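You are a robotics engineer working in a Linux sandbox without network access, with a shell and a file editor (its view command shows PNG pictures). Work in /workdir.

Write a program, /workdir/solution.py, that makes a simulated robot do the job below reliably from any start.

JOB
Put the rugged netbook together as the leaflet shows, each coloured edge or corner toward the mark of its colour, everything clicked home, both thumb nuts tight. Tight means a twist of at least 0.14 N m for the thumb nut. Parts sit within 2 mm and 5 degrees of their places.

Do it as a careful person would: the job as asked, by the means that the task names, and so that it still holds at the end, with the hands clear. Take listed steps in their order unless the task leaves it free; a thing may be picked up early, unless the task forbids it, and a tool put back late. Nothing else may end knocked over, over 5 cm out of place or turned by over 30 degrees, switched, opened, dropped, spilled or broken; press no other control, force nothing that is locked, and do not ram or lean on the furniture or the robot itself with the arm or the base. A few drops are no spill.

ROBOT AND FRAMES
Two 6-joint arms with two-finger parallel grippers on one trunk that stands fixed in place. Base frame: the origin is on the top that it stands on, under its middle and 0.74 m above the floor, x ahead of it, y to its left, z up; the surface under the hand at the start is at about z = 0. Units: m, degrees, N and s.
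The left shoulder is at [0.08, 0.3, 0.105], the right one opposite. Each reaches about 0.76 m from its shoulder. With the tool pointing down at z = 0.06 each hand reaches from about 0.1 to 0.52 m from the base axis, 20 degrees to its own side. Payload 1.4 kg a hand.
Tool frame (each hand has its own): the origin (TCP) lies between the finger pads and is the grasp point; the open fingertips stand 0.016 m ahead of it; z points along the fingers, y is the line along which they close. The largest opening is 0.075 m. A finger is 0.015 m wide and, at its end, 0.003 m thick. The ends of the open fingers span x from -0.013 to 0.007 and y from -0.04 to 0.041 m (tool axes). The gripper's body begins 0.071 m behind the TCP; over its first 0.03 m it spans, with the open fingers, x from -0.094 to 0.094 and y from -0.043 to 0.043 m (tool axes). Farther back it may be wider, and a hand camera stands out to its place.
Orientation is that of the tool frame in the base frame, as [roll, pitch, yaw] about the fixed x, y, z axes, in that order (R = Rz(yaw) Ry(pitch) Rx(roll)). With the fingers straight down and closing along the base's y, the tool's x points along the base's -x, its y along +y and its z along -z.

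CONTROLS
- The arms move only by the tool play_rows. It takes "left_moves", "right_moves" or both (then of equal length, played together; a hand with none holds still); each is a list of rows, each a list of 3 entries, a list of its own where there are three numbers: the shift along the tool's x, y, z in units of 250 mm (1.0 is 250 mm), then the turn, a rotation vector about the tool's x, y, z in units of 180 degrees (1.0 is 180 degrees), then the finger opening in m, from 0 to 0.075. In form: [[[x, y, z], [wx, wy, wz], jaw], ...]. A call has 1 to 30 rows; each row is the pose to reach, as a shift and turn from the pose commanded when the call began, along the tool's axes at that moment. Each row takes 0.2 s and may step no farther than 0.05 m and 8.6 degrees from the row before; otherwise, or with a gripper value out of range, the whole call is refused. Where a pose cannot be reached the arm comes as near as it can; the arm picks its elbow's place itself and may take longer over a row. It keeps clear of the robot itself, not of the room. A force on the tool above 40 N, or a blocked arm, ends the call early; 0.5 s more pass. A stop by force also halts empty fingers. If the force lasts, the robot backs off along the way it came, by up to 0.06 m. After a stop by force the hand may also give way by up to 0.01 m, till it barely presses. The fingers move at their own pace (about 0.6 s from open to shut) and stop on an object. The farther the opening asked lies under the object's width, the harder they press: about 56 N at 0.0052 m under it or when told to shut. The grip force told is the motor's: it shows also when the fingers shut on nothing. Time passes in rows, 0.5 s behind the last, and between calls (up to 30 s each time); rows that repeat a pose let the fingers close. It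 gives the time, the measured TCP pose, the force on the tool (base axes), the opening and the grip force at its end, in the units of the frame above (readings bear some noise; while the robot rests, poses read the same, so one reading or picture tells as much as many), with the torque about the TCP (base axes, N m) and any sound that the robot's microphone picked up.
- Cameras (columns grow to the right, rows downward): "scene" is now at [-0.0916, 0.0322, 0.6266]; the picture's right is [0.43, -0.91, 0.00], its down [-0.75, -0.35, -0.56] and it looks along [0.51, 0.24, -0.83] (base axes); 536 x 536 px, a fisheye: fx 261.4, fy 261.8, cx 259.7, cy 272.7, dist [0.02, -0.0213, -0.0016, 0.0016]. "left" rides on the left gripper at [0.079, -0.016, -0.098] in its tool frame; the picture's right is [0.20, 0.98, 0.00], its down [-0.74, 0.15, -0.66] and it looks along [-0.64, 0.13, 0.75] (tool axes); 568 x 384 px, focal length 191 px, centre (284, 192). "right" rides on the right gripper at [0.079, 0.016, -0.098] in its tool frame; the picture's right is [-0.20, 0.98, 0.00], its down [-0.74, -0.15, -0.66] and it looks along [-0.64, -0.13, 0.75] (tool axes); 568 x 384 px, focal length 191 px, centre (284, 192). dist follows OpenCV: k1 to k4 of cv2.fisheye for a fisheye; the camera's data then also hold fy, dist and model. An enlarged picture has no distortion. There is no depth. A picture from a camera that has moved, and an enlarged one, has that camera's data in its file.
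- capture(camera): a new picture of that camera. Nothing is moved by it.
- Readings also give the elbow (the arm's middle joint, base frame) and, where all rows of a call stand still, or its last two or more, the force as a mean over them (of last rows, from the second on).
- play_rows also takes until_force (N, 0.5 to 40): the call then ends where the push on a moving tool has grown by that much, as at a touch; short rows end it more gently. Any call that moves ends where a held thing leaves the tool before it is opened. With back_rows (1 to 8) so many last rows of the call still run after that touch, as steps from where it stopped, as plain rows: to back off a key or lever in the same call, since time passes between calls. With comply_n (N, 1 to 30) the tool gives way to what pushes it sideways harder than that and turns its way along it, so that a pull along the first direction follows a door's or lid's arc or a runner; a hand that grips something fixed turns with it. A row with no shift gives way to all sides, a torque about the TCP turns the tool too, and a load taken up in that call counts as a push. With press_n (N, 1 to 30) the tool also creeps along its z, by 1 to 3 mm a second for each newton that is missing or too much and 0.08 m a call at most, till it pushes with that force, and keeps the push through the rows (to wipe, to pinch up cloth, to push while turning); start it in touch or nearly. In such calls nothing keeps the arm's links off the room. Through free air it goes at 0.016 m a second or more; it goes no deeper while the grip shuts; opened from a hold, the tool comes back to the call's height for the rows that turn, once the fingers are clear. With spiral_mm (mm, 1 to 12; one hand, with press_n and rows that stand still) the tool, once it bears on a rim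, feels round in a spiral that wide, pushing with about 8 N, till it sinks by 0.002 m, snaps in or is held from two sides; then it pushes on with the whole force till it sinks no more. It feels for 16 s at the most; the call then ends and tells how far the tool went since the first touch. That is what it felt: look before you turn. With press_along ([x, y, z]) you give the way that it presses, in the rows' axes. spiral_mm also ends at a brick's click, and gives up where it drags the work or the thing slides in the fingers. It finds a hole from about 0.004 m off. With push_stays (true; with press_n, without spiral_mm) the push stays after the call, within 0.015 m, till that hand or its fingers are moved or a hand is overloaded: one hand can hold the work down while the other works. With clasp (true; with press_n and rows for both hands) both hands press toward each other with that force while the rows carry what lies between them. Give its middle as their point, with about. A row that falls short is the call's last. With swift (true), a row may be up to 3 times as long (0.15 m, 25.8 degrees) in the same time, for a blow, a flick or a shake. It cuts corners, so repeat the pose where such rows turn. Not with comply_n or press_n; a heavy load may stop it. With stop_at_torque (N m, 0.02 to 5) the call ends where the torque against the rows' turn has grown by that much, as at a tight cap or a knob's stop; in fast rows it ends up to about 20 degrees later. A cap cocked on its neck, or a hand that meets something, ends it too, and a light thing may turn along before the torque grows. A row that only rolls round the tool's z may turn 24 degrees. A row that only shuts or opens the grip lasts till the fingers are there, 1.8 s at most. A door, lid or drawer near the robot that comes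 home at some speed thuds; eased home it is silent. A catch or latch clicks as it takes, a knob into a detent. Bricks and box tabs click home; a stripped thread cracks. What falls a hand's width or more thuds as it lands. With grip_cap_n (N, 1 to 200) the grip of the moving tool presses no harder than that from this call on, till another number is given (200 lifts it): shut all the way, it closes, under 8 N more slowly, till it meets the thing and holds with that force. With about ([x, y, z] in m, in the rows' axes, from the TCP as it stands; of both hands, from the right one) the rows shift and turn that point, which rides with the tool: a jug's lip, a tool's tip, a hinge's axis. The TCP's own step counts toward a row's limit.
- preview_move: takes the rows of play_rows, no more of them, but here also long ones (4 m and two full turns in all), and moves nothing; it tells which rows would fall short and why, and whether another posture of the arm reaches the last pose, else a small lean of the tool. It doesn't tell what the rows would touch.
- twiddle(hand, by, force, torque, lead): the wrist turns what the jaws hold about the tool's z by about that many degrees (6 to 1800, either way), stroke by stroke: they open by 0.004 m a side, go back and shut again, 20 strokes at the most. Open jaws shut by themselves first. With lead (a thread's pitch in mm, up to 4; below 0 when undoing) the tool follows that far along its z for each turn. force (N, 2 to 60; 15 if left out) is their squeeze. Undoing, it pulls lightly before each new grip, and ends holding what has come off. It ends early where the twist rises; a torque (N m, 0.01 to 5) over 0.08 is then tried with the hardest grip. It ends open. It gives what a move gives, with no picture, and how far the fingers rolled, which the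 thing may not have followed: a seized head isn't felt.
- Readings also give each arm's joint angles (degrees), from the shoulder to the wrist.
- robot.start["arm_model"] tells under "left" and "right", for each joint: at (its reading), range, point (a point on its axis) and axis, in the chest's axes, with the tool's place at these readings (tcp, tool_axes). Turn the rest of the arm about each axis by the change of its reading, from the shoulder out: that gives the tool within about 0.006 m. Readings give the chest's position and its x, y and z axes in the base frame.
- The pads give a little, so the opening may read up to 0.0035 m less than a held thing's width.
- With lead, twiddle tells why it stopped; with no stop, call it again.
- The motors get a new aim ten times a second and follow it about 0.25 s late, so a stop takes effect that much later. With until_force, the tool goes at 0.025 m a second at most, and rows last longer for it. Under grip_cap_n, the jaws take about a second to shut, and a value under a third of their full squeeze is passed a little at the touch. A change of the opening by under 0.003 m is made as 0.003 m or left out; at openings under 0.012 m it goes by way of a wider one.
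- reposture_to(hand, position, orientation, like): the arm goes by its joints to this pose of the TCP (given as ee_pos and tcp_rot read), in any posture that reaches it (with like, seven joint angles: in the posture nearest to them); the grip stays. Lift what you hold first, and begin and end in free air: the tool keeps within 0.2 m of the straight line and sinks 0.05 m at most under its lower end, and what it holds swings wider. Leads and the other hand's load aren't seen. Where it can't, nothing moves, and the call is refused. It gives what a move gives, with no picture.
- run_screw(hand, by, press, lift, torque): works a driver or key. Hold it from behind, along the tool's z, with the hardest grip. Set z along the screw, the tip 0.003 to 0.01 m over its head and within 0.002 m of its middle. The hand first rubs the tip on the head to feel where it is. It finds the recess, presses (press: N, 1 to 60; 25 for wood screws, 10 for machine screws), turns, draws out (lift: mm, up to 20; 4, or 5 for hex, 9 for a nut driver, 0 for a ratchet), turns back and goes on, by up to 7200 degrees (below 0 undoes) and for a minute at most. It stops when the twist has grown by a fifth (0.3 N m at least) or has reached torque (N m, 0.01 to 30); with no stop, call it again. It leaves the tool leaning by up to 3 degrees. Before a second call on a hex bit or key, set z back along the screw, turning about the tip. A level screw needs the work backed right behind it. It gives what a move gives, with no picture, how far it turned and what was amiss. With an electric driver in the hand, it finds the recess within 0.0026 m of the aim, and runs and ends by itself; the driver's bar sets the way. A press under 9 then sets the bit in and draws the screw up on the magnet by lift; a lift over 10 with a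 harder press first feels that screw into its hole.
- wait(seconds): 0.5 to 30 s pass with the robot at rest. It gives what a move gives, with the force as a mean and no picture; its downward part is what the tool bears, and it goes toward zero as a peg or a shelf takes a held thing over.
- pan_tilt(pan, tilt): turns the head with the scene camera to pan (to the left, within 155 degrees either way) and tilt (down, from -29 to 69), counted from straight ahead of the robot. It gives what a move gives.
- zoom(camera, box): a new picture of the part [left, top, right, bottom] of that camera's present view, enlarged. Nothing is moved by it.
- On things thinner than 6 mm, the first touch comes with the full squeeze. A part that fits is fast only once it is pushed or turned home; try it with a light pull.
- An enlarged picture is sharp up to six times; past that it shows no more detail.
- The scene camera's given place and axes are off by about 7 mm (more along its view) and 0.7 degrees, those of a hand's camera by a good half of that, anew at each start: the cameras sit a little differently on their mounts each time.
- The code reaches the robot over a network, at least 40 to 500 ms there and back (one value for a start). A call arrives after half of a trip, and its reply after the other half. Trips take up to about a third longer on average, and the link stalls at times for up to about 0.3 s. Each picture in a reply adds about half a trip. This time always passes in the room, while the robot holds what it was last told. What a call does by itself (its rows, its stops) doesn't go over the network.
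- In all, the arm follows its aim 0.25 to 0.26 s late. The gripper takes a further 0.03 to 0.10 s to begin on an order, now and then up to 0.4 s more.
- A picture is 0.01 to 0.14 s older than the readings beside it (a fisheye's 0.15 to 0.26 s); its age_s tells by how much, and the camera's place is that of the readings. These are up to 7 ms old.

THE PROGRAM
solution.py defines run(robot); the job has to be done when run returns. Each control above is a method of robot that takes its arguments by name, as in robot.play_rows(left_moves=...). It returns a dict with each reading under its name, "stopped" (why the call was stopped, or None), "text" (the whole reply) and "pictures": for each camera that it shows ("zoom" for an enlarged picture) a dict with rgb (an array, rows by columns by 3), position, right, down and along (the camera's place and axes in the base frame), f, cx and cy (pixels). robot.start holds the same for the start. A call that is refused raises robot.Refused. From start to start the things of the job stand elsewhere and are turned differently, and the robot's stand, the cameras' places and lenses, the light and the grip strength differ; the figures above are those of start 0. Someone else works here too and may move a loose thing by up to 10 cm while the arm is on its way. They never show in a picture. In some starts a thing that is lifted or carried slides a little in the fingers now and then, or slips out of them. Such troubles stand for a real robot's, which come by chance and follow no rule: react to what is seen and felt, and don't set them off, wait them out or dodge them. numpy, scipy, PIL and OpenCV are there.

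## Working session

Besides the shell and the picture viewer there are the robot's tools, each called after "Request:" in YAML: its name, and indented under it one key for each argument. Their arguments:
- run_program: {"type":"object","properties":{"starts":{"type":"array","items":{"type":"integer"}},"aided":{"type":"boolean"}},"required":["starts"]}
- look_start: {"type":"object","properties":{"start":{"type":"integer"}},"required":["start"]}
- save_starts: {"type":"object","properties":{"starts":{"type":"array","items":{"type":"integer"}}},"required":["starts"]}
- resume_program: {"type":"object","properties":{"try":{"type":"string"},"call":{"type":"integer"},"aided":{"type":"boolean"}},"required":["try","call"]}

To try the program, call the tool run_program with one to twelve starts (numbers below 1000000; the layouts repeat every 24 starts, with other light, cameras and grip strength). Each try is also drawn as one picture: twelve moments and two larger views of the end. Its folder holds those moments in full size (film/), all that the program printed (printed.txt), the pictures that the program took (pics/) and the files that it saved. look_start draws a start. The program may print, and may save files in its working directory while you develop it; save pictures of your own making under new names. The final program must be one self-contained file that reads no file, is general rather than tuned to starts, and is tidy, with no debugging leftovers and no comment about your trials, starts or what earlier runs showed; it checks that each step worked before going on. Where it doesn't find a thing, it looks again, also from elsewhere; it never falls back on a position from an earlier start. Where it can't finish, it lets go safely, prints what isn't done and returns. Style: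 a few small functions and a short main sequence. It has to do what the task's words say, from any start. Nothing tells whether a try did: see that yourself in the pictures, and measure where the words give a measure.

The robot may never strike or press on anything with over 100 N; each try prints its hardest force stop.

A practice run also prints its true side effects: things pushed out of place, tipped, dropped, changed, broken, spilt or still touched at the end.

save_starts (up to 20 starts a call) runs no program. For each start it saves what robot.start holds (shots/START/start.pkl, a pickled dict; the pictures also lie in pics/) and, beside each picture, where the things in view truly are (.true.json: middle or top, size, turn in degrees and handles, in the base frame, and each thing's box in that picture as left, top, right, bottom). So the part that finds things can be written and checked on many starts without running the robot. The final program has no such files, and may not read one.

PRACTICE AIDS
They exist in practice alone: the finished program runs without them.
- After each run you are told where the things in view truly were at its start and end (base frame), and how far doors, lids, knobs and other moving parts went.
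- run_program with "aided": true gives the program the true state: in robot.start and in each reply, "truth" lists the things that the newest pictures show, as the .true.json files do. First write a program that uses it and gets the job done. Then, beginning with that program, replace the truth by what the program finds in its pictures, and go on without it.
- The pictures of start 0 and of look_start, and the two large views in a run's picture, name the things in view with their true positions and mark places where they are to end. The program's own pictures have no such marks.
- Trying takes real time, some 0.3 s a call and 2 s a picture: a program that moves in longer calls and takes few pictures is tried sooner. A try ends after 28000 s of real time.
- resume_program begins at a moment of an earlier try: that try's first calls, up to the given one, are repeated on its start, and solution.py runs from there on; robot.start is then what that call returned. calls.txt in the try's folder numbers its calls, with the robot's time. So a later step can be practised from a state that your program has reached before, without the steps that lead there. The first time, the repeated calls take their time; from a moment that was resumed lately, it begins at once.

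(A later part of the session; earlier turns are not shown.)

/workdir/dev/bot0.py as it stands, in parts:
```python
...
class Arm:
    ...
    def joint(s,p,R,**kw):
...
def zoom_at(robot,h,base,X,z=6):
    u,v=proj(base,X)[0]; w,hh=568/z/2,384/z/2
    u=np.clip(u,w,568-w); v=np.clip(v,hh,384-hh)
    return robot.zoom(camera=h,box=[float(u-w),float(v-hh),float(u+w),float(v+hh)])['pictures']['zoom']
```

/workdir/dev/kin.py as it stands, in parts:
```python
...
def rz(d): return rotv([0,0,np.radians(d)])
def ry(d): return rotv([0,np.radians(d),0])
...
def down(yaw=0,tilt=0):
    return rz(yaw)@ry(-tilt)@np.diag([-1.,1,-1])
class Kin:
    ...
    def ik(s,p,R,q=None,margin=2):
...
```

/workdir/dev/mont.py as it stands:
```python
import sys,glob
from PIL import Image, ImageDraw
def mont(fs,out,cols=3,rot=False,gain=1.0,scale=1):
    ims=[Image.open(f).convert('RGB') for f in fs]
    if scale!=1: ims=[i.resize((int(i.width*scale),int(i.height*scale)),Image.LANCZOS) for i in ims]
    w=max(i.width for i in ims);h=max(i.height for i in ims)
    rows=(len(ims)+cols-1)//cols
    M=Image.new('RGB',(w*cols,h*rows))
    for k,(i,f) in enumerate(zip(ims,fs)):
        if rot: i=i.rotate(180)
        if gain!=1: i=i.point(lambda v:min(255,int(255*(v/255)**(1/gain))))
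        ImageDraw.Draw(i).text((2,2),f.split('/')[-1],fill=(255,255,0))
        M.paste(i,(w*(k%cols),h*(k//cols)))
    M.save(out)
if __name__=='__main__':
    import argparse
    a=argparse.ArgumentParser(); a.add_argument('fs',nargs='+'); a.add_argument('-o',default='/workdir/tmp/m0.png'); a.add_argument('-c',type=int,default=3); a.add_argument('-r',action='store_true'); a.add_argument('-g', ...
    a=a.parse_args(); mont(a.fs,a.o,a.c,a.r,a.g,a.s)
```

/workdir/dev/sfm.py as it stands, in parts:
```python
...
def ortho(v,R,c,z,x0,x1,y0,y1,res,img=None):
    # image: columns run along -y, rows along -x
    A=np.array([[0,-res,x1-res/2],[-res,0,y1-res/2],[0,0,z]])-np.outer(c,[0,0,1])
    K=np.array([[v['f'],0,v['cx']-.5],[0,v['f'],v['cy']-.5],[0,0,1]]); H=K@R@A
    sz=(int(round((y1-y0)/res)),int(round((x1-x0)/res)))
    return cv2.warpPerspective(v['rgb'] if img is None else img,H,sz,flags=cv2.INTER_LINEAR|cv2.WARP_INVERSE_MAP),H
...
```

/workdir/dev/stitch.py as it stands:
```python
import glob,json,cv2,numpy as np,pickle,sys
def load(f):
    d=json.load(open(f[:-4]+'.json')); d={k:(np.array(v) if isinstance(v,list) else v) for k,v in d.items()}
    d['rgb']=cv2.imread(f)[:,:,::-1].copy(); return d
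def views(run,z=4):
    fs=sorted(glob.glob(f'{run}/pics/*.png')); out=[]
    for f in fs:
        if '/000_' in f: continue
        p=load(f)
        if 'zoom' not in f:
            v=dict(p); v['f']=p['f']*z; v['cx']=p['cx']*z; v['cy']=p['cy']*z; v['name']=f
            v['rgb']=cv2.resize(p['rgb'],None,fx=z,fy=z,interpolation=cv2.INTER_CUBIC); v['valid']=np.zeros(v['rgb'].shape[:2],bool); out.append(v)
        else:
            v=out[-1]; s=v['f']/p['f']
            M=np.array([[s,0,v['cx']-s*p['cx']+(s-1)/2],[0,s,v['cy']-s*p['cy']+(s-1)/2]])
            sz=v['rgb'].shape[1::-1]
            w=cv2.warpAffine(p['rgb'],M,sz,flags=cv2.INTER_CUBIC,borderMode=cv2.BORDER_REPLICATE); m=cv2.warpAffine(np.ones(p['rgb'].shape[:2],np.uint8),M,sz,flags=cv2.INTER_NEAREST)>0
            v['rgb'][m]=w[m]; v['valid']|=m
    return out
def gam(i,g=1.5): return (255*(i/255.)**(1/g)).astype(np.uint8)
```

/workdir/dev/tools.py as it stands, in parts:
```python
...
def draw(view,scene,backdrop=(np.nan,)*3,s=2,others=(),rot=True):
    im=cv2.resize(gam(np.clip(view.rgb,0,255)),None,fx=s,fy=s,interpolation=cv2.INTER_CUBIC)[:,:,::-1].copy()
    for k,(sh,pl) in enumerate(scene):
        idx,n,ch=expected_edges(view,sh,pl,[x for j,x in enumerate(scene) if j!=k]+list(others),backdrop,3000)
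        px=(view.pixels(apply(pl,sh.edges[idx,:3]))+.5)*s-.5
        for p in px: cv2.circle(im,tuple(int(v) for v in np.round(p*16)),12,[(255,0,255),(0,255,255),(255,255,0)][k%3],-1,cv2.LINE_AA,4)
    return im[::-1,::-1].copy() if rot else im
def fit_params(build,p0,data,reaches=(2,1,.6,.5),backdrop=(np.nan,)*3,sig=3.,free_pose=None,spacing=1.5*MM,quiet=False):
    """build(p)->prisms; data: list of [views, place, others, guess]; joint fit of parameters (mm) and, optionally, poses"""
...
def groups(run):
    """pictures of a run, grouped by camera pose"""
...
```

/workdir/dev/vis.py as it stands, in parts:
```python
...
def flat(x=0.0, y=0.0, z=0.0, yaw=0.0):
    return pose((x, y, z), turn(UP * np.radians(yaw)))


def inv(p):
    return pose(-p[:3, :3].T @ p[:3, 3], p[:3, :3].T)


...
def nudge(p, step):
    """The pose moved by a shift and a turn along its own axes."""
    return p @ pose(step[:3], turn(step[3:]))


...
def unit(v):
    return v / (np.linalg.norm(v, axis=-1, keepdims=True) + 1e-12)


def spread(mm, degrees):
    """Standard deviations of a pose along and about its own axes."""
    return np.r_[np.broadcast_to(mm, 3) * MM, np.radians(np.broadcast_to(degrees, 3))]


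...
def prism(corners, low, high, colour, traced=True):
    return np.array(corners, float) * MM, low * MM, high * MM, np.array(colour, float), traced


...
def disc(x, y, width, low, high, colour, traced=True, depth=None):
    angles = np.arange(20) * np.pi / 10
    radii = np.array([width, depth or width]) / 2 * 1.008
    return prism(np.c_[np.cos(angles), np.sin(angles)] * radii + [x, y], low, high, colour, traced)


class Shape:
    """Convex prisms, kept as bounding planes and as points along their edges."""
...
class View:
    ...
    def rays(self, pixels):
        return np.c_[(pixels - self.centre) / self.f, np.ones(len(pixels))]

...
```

```bash
cd /workdir; cat > solution.py <<'EOF'
import sys; sys.path.insert(0,'/workdir/dev')
from bot0 import *
import json
LOG=[]
def study(robot,A,name,X,yaws,z,off=(0.015,0,0.065),tilts=(0,15,30,45)):
    X=np.array(X,float)
    for yaw in yaws:
        for t in tilts:
            rad=np.degrees(np.arctan2(X[1]-A.k.pt[0,1],X[0]-A.k.pt[0,0]))
            R=rz(rad)@ry(-t)@rz(-rad)@down(yaw); p=X-R@np.array(off); p[2]=max(p[2],0.075)
            if A.k.ik(p,R,margin=3) is not None: break
        else: print('skip',name,yaw); continue
        A.joint(p,R); robot.wait(seconds=0.5)
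        b=robot.capture(camera=A.h)['pictures'][A.h]
        zoom_at(robot,A.h,b,X,z); LOG.append((name,list(X),list(b['position'])))
def run(robot):
    L=Arm(robot,'left'); R=Arm(robot,'right')
    for name,X,yaws,z in (('sink',[0.374,-0.286,0.009],(0,70,-70),2.2),('clip',[0.215,-0.272,0.014],(-60,10,80),4),('cell',[0.193,-0.22,0.014],(80,0),6),('wlan',[0.185,-0.16,0.014],(0,70,140),5),('cpu',[0.176,-0.091,0.014],(140,70,0),5),('mem',[0.245,-0.102,0.014],(0,70,140),3.6),('inlet',[0.479,-0.025,0.006],(110,60,0),6),('nut',[0.527,-0.218,0.005],(0,70),6)):
        study(robot,R,name,X,yaws,z)
    R.joint([0.3,-0.3,0.12],down(0))
    for name,X,yaws,z in (('foot',[0.32,0.336,0.007],(0,70),6),('fan',[0.487,0.285,0.006],(70,-70),4),('disk',[0.499,0.421,0.005],(-40,30,100),3),('battery',[0.416,0.479,0.01],(100,30,-40),1.6),('cover',[0.15,0.533,0.006],(0,70,140),1.3),('speaker',[0.139,0.057,0.006],(0,-70,-140),4),('bay',[0.41,0.06,0.03],(-140,-70,-30),2.5),('bay',[0.41,0.24,0.03],(-110,-70,60,90),2.5)):
        study(robot,L,name,X,yaws,z,off=(0.015,0,0.065) if name!='cover' else (0.04,0,0.11))
    json.dump(LOG,open('log.json','w'))
EOF
```

```text
(no output)
```

Request:
run_program:
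  starts: [0]

```text
start 0: the program ran to its end; ended at 161 s after 181 calls; force stops 0; side effects: none; picture: runs/007_start0/film.png
truly, at the start (base frame, m): processor middle [0.176, -0.091, 0.014], turned 7.0 degrees; blower fan middle [0.487, 0.285, 0.006], turned 106.0 degrees; copper heat sink middle [0.374, -0.286, 0.009], turned 82.0 degrees; slim disk middle [0.499, 0.421, 0.005], turned 0.0 degrees; charging inlet middle [0.479, -0.025, 0.006], turned -136.0 degrees; speaker middle [0.139, 0.057, 0.006], turned -3.0 degrees; speaker middle [0.468, 0.171, 0.006], turned 124.0 degrees; service cover middle [0.15, 0.533, 0.006], turned -101.0 degrees; spring clip middle [0.215, -0.272, 0.014], turned -23.0 degrees; blue memory board middle [0.245, -0.102, 0.014], turned -83.0 degrees; blue memory board middle [0.258, -0.206, 0.014], turned -83.0 degrees; wireless card middle [0.185, -0.16, 0.014], turned -83.0 degrees; coin cell middle [0.193, -0.22, 0.014], turned -83.0 degrees; netbook battery middle [0.416, 0.479, 0.01], turned -90.0 degrees; rubber foot middle [0.32, 0.336, 0.007], turned -8.0 degrees; rubber foot middle [0.66, 0.398, 0.007], turned -59.0 degrees
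truly, at the end (base frame, m): processor middle [0.176, -0.091, 0.014], turned 7.0 degrees; blower fan middle [0.487, 0.285, 0.006], turned 106.0 degrees; copper heat sink middle [0.374, -0.286, 0.009], turned 82.0 degrees; slim disk middle [0.499, 0.421, 0.005], turned 0.0 degrees; charging inlet middle [0.479, -0.025, 0.006], turned -136.0 degrees; speaker middle [0.139, 0.057, 0.006], turned -3.0 degrees; speaker middle [0.468, 0.171, 0.006], turned 124.0 degrees; service cover middle [0.15, 0.533, 0.006], turned -101.0 degrees; spring clip middle [0.215, -0.272, 0.014], turned -23.0 degrees; blue memory board middle [0.245, -0.102, 0.014], turned -83.0 degrees; blue memory board middle [0.258, -0.206, 0.014], turned -83.0 degrees; wireless card middle [0.185, -0.16, 0.014], turned -83.0 degrees; coin cell middle [0.193, -0.22, 0.014], turned -83.0 degrees; netbook battery middle [0.416, 0.479, 0.01], turned -90.0 degrees; rubber foot middle [0.32, 0.336, 0.007], turned -8.0 degrees; rubber foot middle [0.159, 0.291, 0.007], turned 154.0 degrees
F [4.8, 0.5, 1.2] w 0.075 [-17.8   7.6 108.5  65.   89.4  49.6]
 left t 84.2 err [1.3 0.3 3. ] [-0.5 -1.6 -1.3] F [-6.9, -0.9, -2.3] w 0.075 [-5.4 40.9 59.8 77.7 89.3 63.4]
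 left t 89.7 err [-2.6  0.2  5.2] [-0.7 -0.6  2.7] F [-8.8, 1.5, -2.8] w 0.075 [  8.6  42.2  56.9  80.1  89.4 -58.7]
 left t 92.7 err [ -1.8  -1.9 -10.9] [-0.6  2.1 -1. ] F [7.4, 1.4, 0.9] w 0.075 [ -8.9  33.6  74.8  58.7  91.1 -50. ]
 left t 96.4 err [-1.7  2.1  4. ] [ 1.8 -0.6 -2.2] F [-7.7, -3.6, -2.9] w 0.075 [-17.1  35.8  67.3  60.9  90.5  10.4]
 left t 100.1 err [ 0.2 -2.   6.2] [ 1.  -1.3 -2.8] F [-8.7, -4.3, -2.8] w 0.075 [-22.2  45.9  50.3  82.2  90.4  74.9]
 left t 102.6 err [-3.4 -0.4 -5.4] [-0.8  1.9  1.6] F [4.7, 3.8, 1.2] w 0.075 [-34.6  35.1  71.3  75.6  90.4  67. ]
 left t 106.2 err [-1.2  2.1  5. ] [ 0.9 -0.9  2.6] F [-8.1, -3.8, -2.8] w 0.075 [-27.6  43.3  55.   80.6  90.4   5.1]
 left t 109.9 err [-3.1  1.9 -7.6] [-0.2  1.8  2.7] F [6.1, 3.0, 1.3] w 0.075 [-19.8  37.4  68.2  76.2  90.4 -57.1]
 left t 113.4 err [-0.3  1.9  0.5] [-0.3  0.8 -0.9] F [2.6, 2.4, 1.3] w 0.075 [-53.2   4.9 101.6  74.2  90.5 -54.1]
 left t 117.2 err [-2.4 -2.2 -0.4] [ 0.5  0.4 -2.3] F [-0.9, -6.3, -1.9] w 0.075 [-68.9  12.5  92.7  74.4  90.5  -1.2]
 left t 120.8 err [-1.1 -1.  -1.5] [-0.8  0.6 -2.4] F [0.9, 4.7, 2.2] w 0.075 [-84.6   4.4 102.5  74.   90.5  53.1]
 left t 126.3 err [ 1.2 -0.1  0.9] [ 0.3  0.5 -0.5] F [1.8, -2.9, 1.6] w 0.075 [ 60.1   3.5 112.3  64.7  89.7  59.6]
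 left t 130.0 err [-2.5  2.8  0.9] [-0.1  0.2  2.6] F [-1.0, 5.0, -1.5] w 0.075 [ 71.4   9.5 105.6  64.9  89.8   4. ]
 left t 133.7 err [-0.3  0.3 -2.2] [1.2 0.4 2.6] F [1.1, -4.7, 1.6] w 0.075 [ 82.9   5.  111.4  64.7  89.8 -54.5]
 left t 137.2 err [-0.6  0.5  4.1] [-1.1 -1.1  2.1] F [-3.7, 4.9, -1.8] w 0.075 [ 42.4  30.6  71.7  76.1  90.  -95.5]
 left t 140.9 err [-1.6 -3.2 -8.6] [ 1.1  1.7 -3.1] F [5.5, -5.2, 1.4] w 0.075 [ 39.5  29.2  75.9  61.9  90.3 -33.6]
 left t 144.1 err [-2.2  0.5 -4.4] [ 0.8 -0.1 -2.3] F [-2.9, 1.8, -1.5] w 0.075 [34.2 29.4 74.2 61.8 90.1  1.8]
 left t 148.3 err [ 3.8 -2.3 -3.7] [ 0.4 -0.1  1.5] F [4.6, -2.8, 1.6] w 0.075 [ 19.6  18.5  90.8  70.7  90.4 -88.8]
 left t 151.4 err [ 0.9 -0.6  2.5] [ 0.  -1.  -2.5] F [-6.1, 1.5, -1.7] w 0.075 [ 17.7  24.8  80.5  73.7  90.4 -54.8]
 left t 156.7 err [-0.5  0.2 -3.4] [ 0.4  0.6 -2.4] F [5.3, -1.0, 1.8] w 0.075 [ 1.6 25.  81.6 74.  90.3 59.2]
 left t 159.4 err [-3.  -1.7 -5.5] [ 0.3  1.6 -2.9] F [5.4, -0.4, 1.6] w 0.075 [ 0.6 18.8 90.7 72.1 90.3 87.7]
```

```bash
cd /workdir; python3 dev/mont.py -r -g 1.4 -c 4 -s 0.85 $(ls runs/007_start0/pics/*zoom.png | head -22)
```

```text
(no output)
```

View /workdir/tmp/m0.png

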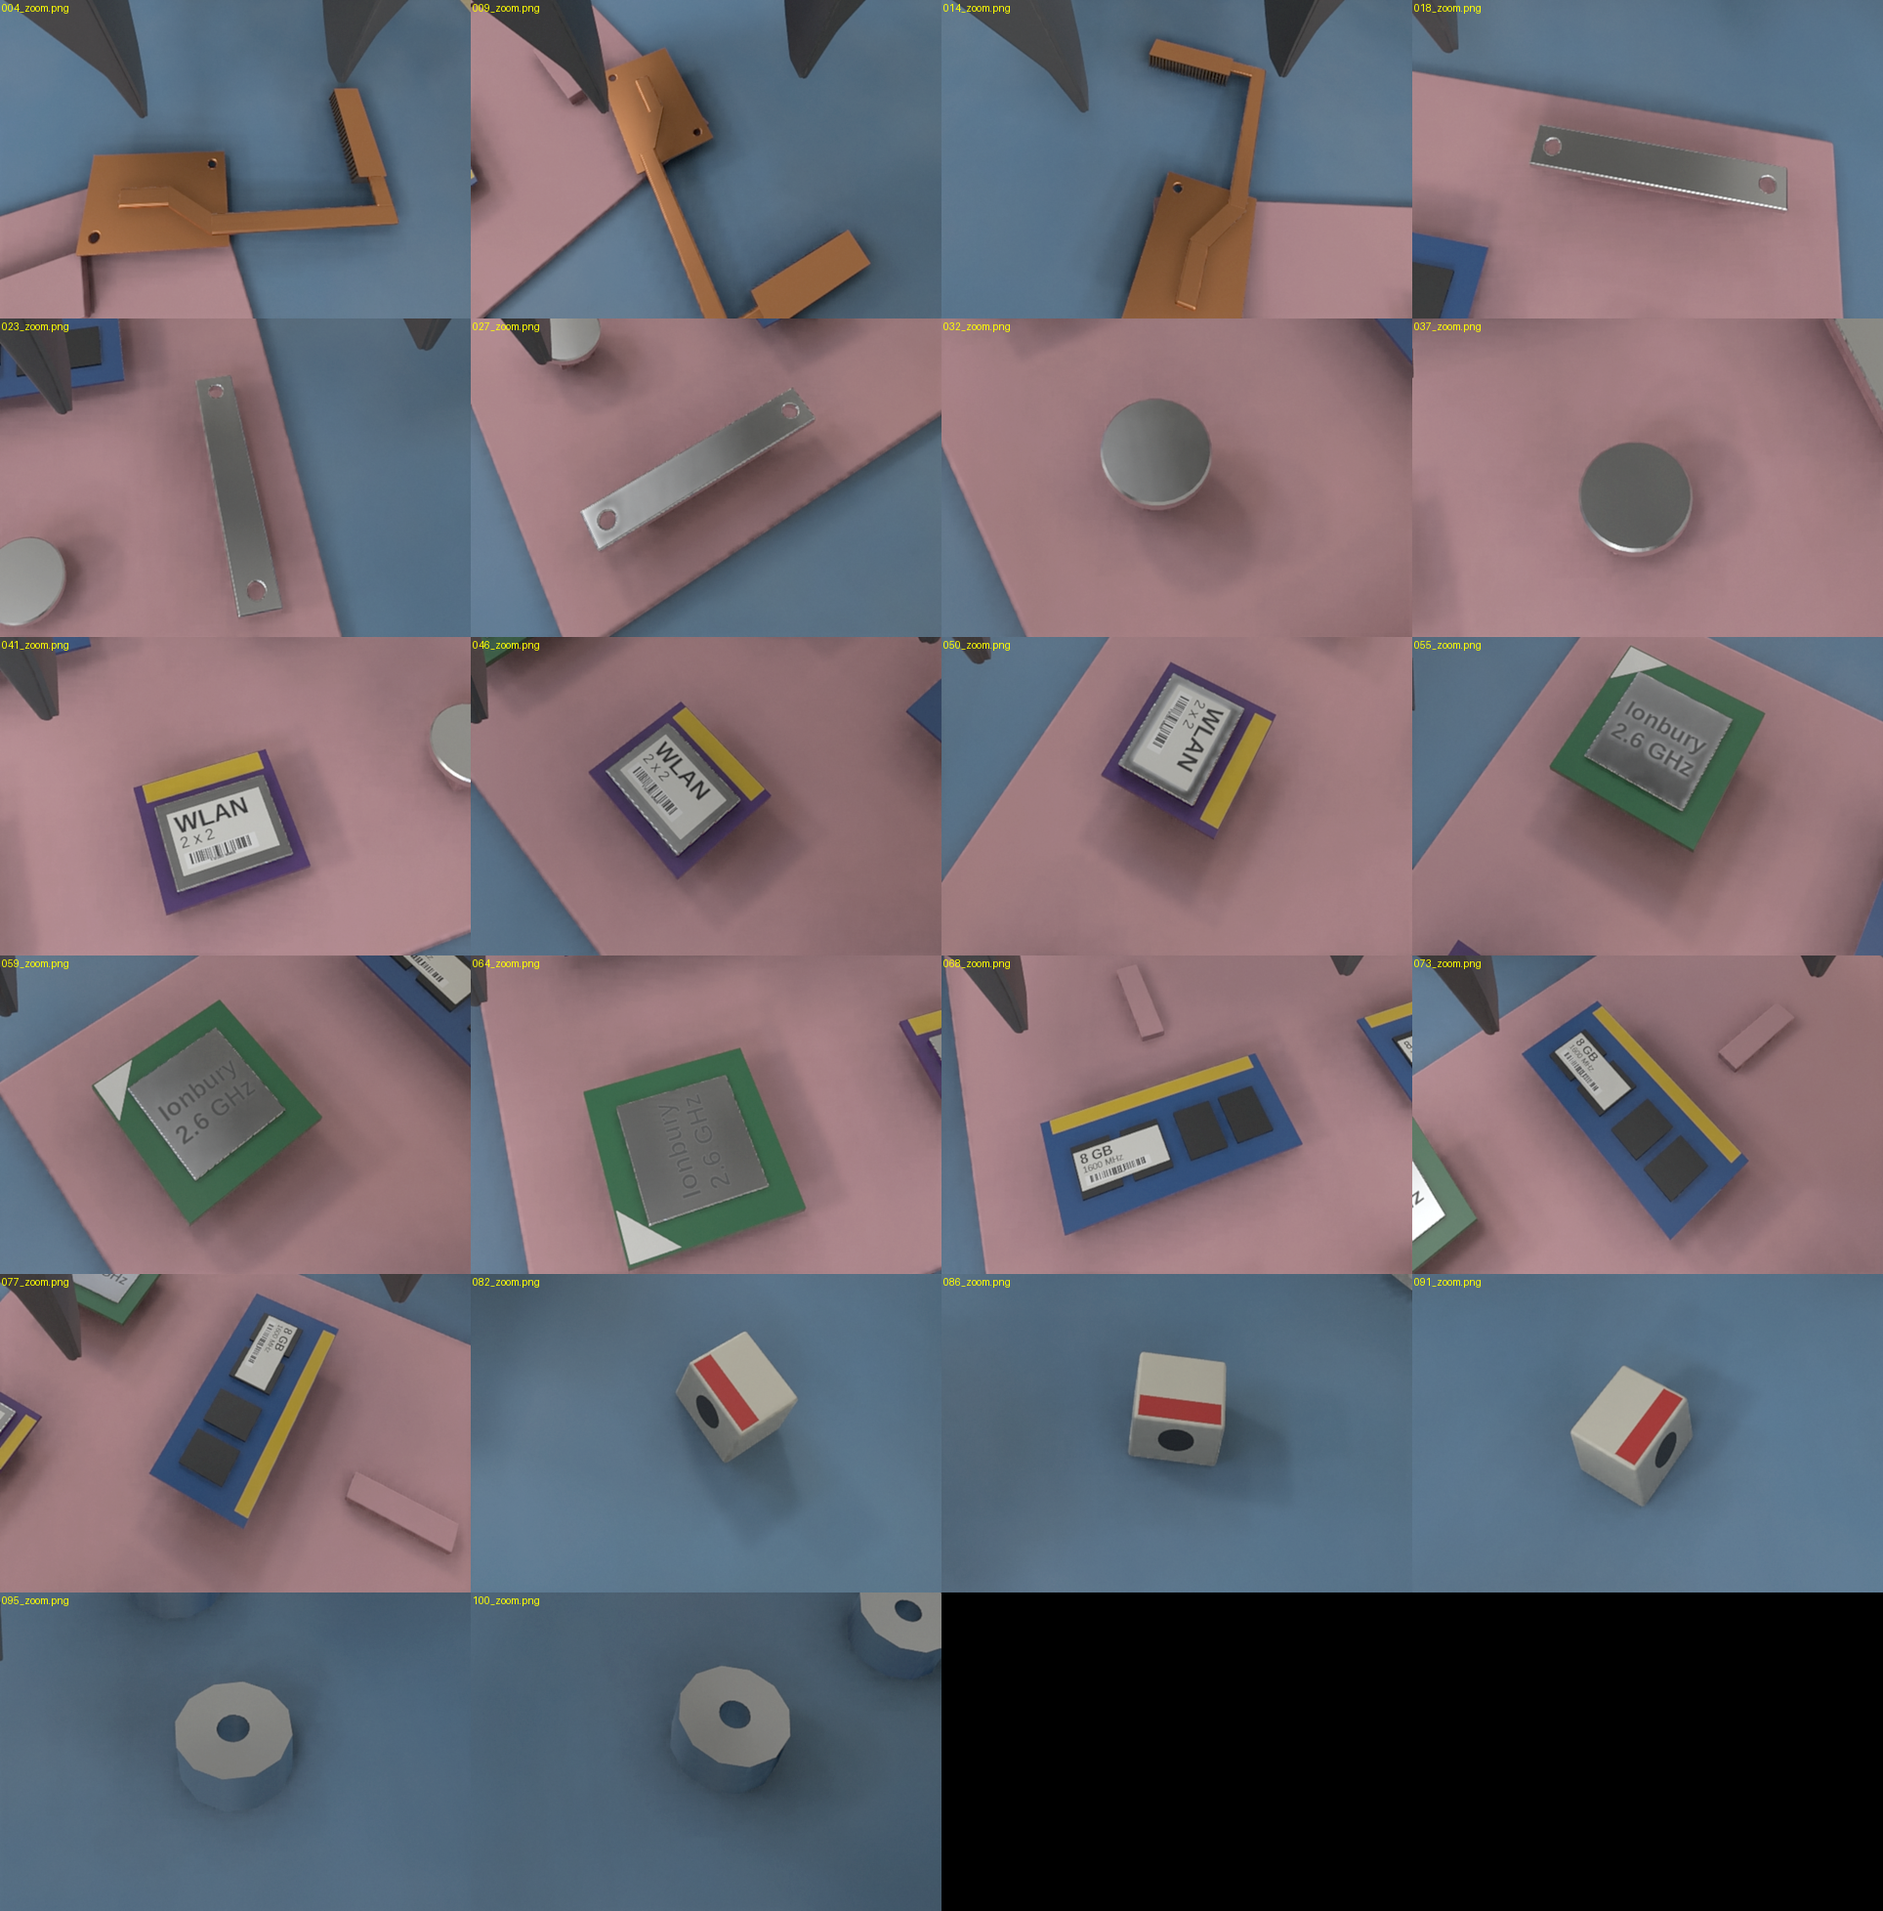

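```bash
cd /workdir; python3 dev/mont.py -r -g 1.5 -c 4 -s 0.82 $(ls runs/007_start0/pics/*zoom.png | tail -n +23)
```

```text
(no output)
```

View /workdir/tmp/m0.png

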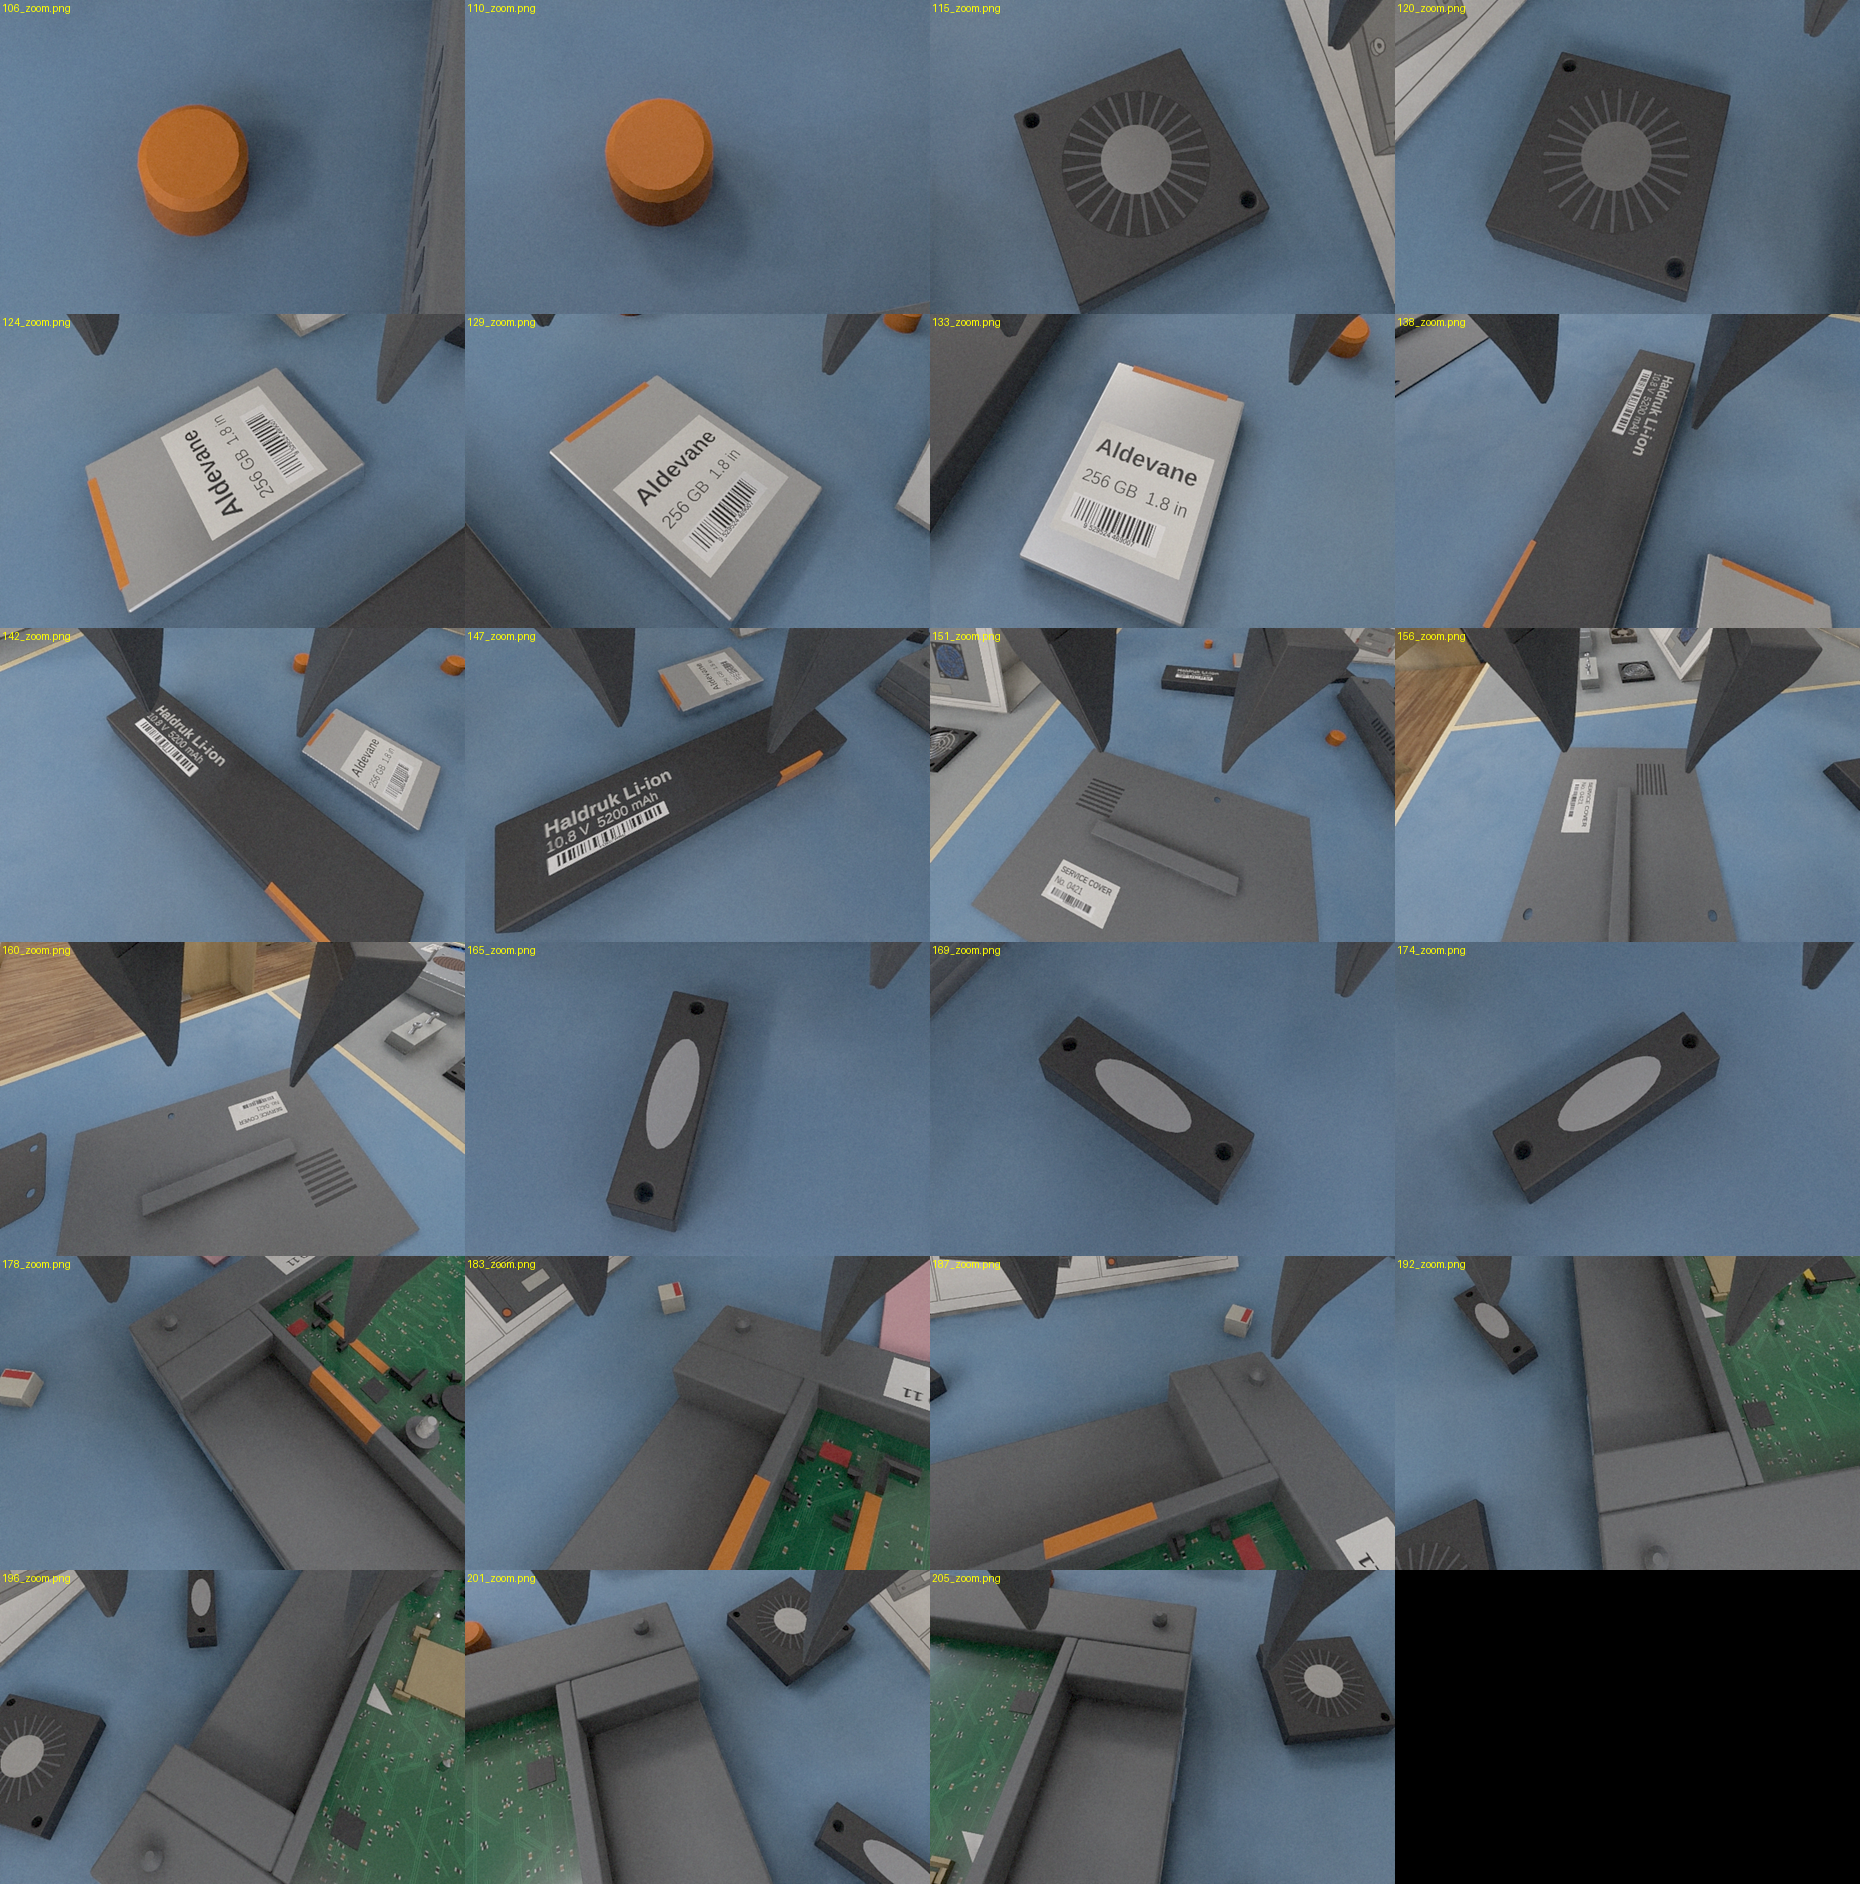

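```bash
cd /workdir; cat > dev/fit_chassis2.py <<'EOF'
from tools import *
G=groups('runs/006_start0'); P=pickle.load(open('tmp/P006.pkl','rb'))
GREEN=(25,85,45);DARK=(35,35,37);YEL=(190,160,30);TAN=(160,135,85);OR=(205,95,20);RED=(160,25,30);WH=(200,200,200);GREY=(70,71,75);BLUE=(55,90,130)
data=[[g,p,[],p] for g,p in zip(G,P)]
def tri(obs):
    A=[];b=[]
    for i,(u,v) in obs:  # pixel in tmp/v{i}.png
        V=G[i][0]; px=np.array([[(1988-u-.5)/4-.5,(760-v-.5)/4-.5]]); T=inv(P[i]); d=unit(T[:3,:3]@V.rays(px)[0]); M=np.eye(3)-np.outer(d,d); A.append(M); b.append(M@T[:3,3])
    return np.round(np.linalg.lstsq(np.vstack(A),np.concatenate(b),rcond=None)[0]*1000,1)
if __name__=='__main__':
    print('label corner',tri([(9,(1337,58)),(4,(1141,348))]),tri([(9,(1420,67)),(4,(1260,370))]))
    print('pin',tri([(9,(627,14)),(4,(155,257))]),tri([(9,(675,16)),(4,(173,308))]))
    print('wall foot',tri([(9,(1272,52)),(4,(1088,257))]),'wall top',tri([(9,(1288,12)),(4,(1108,226))]))
    print('bracket',tri([(9,(946,126)),(4,(541,507))]))
    # plane sweep on the label and the mark
    import sfm
    V=pickle.load(open('tmp/V006.pkl','rb'))
    O=[]
    for z in (16,):
        o=[]
        for v,p in zip(V,P):
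            R=p[:3,:3]@flat(yaw=90)[:3,:3]; c=flat(yaw=-90)[:3,:3]@inv(p)[:3,3]
            a,_=sfm.ortho(v,R,c,z/1000,-.1,.15,-.17,.17,.00025); a=a.astype(np.float32)
            m,_=sfm.ortho(v,R,c,z/1000,-.1,.15,-.17,.17,.00025,v['valid'].astype(np.uint8)); a[m==0]=np.nan; o.append(a)
        im=gam(np.nan_to_num(np.nanmedian(o,axis=0)),1.8)[:,:,::-1].copy()
    cv2.imwrite('tmp/m0.png',im)
EOF
python3 dev/fit_chassis2.py 2>&1 | grep -v Warn
```

```text
  im=gam(np.nan_to_num(np.nanmedian(o,axis=0)),1.8)[:,:,::-1].copy()
label corner [128.5  56.7  14.9] [148.4  56.4  15.8]
pin [-58.3  42.    6.3] [-41.   32.5  14.2]
wall foot [123.5  78.2   1.5] wall top [123.8  79.   14.9]
bracket [30.9 17.6  3.9]
```

```bash
cd /workdir; cat > dev/fit_chassis3.py <<'EOF'
from fit_chassis2 import *
def flats():
    L=[box(-16.56,46.47,33.5,33.5,0,2,TAN),box(81.26,51.63,34.7,5.1,0,.55,OR),box(107.2,66.9,6.1,10.2,0,.55,RED),disc(33.39,39.4,16.2,0,2.5,DARK),prism([[-46.15,64.6],[-34.55,76.16],[-46.15,76.16]],0,.2,WH)]
    for x,y,w in ((-4.33,12.1,57),(-4.33,-32.74,57),(-81.75,-14.0,20.3)): L+=[box(x,y,w,4.1,0,2,YEL)]
    L+=[box(-4.33,-1.2,61,22.6,0,1.95,DARK),box(-4.33,-46.05,61,22.6,0,1.95,DARK),box(-81.75,-26.75,24.3,21.5,0,1.95,DARK)]
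    for x,y,w in ((-96.87,66.86,10.1),(60.83,62.8,9.1),(-51.17,-22.68,8.1),(42.54,-14.58,12.15)): L+=[box(x,y,w,w,0,.9,DARK)]
    return L
def span(x0,x1,y0,y1,z0,z1,c,t=True): return box((x0+x1)/2,(y0+y1)/2,x1-x0,y1-y0,z0,z1,c,t)
def build(p):
    h=p['h'];b=p['b']
    return flats()+[span(-130,130,-82,82,b,0,GREEN,False),span(p['l0'],p['l1'],p['f0'],p['k'],b,h,GREY),span(p['r0'],p['r1'],p['f0'],p['k'],b,h,GREY),
      span(p['l1'],p['r0'],p['f0'],p['f1'],b,h,GREY),span(p['l1'],p['r0'],p['d0'],p['d1'],b,h,GREY),span(p['l1'],p['bl'],p['d1'],p['k'],b,p['hb'],GREY),span(p['br'],p['r0'],p['d1'],p['k'],b,p['hb'],GREY),
      span(p['bl'],p['br'],p['d1'],p['k'],b,p['fl'],GREY),span(p['lx0'],p['lx1'],p['ly0'],p['ly1'],h,h+.15,WH),span(p['ox0'],p['ox1'],p['oy0'],p['oy1'],h,h+.3,OR)]
p0=dict(h=15.5,hb=15.5,b=-24,l0=-152,l1=-124,r0=124,r1=152,f0=-85,f1=-79,d0=79,d1=85,k=133,bl=-104,br=104,fl=-4,lx0=128.5,lx1=148.4,ly0=-3,ly1=56.5,ox0=50,ox1=80,oy0=79,oy1=85)
if __name__=='__main__':
    G7=groups('runs/007_start0')[-7:]
    Tw=G[3][0].told@P[3]; sh=Shape(flats()+build(p0)[len(flats()):])
    print(np.round(Tw,3))
    for g in G7:
        best=None
        guess=inv(g[0].told)@Tw
        for dx in (-5,0,5):
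          for dy in (-5,0,5):
            r=fit(g[:1],sh,guess,spread(8,3),backdrop=BLUE,reaches=(6,3,1.5),start=nudge(guess,np.r_[dx*MM,dy*MM,0,0,0,0]))
            if best is None or r[1]>best[1]: best=r
        print(best[1]); data.append([g,best[0],[],best[0]])
    p=fit_params(build,p0,data,reaches=(4,3,2,1,.7),backdrop=BLUE,sig=5.,free_pose=spread(.3,.15)*1,spacing=3*MM)
    pickle.dump((p,[d[1] for d in data]),open('tmp/ch3.pkl','wb'))
    sh=Shape(build(p))
    ims=[draw(data[i][0][k],[(sh,data[i][1])],BLUE,s=1.5) for i,k in ((0,0),(9,0),(11,1),(16,1))]
    cv2.imwrite('tmp/m0.png',np.vstack([np.hstack(ims[:2]),np.hstack(ims[2:])]))
EOF
time python3 dev/fit_chassis3.py
```

```text
[[ 0.015  1.     0.017  0.284]
 [-1.     0.015 -0.005  0.152]
 [-0.005 -0.017  1.     0.03 ]
 [ 0.     0.     0.     1.   ]]
0.7314285714285714
0.8571428571428571
0.8709677419354839
0.5842857142857143
0.6428571428571429
0.6328571428571429
0.7871428571428571Traceback (most recent call last):
  File "/workdir/dev/fit_chassis3.py", line 27, in <module>
    p=fit_params(build,p0,data,reaches=(4,3,2,1,.7),backdrop=BLUE,sig=5.,free_pose=spread(.3,.15)*1,spacing=3*MM)
  File "/workdir/dev/tools.py", line 21, in fit_params
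    else: raise Exception(k)
          ^^^^^^^^^^^^^^^^^^
Exception: d1

real	0m9.710s
user	0m14.855s
sys	0m0.520s
```

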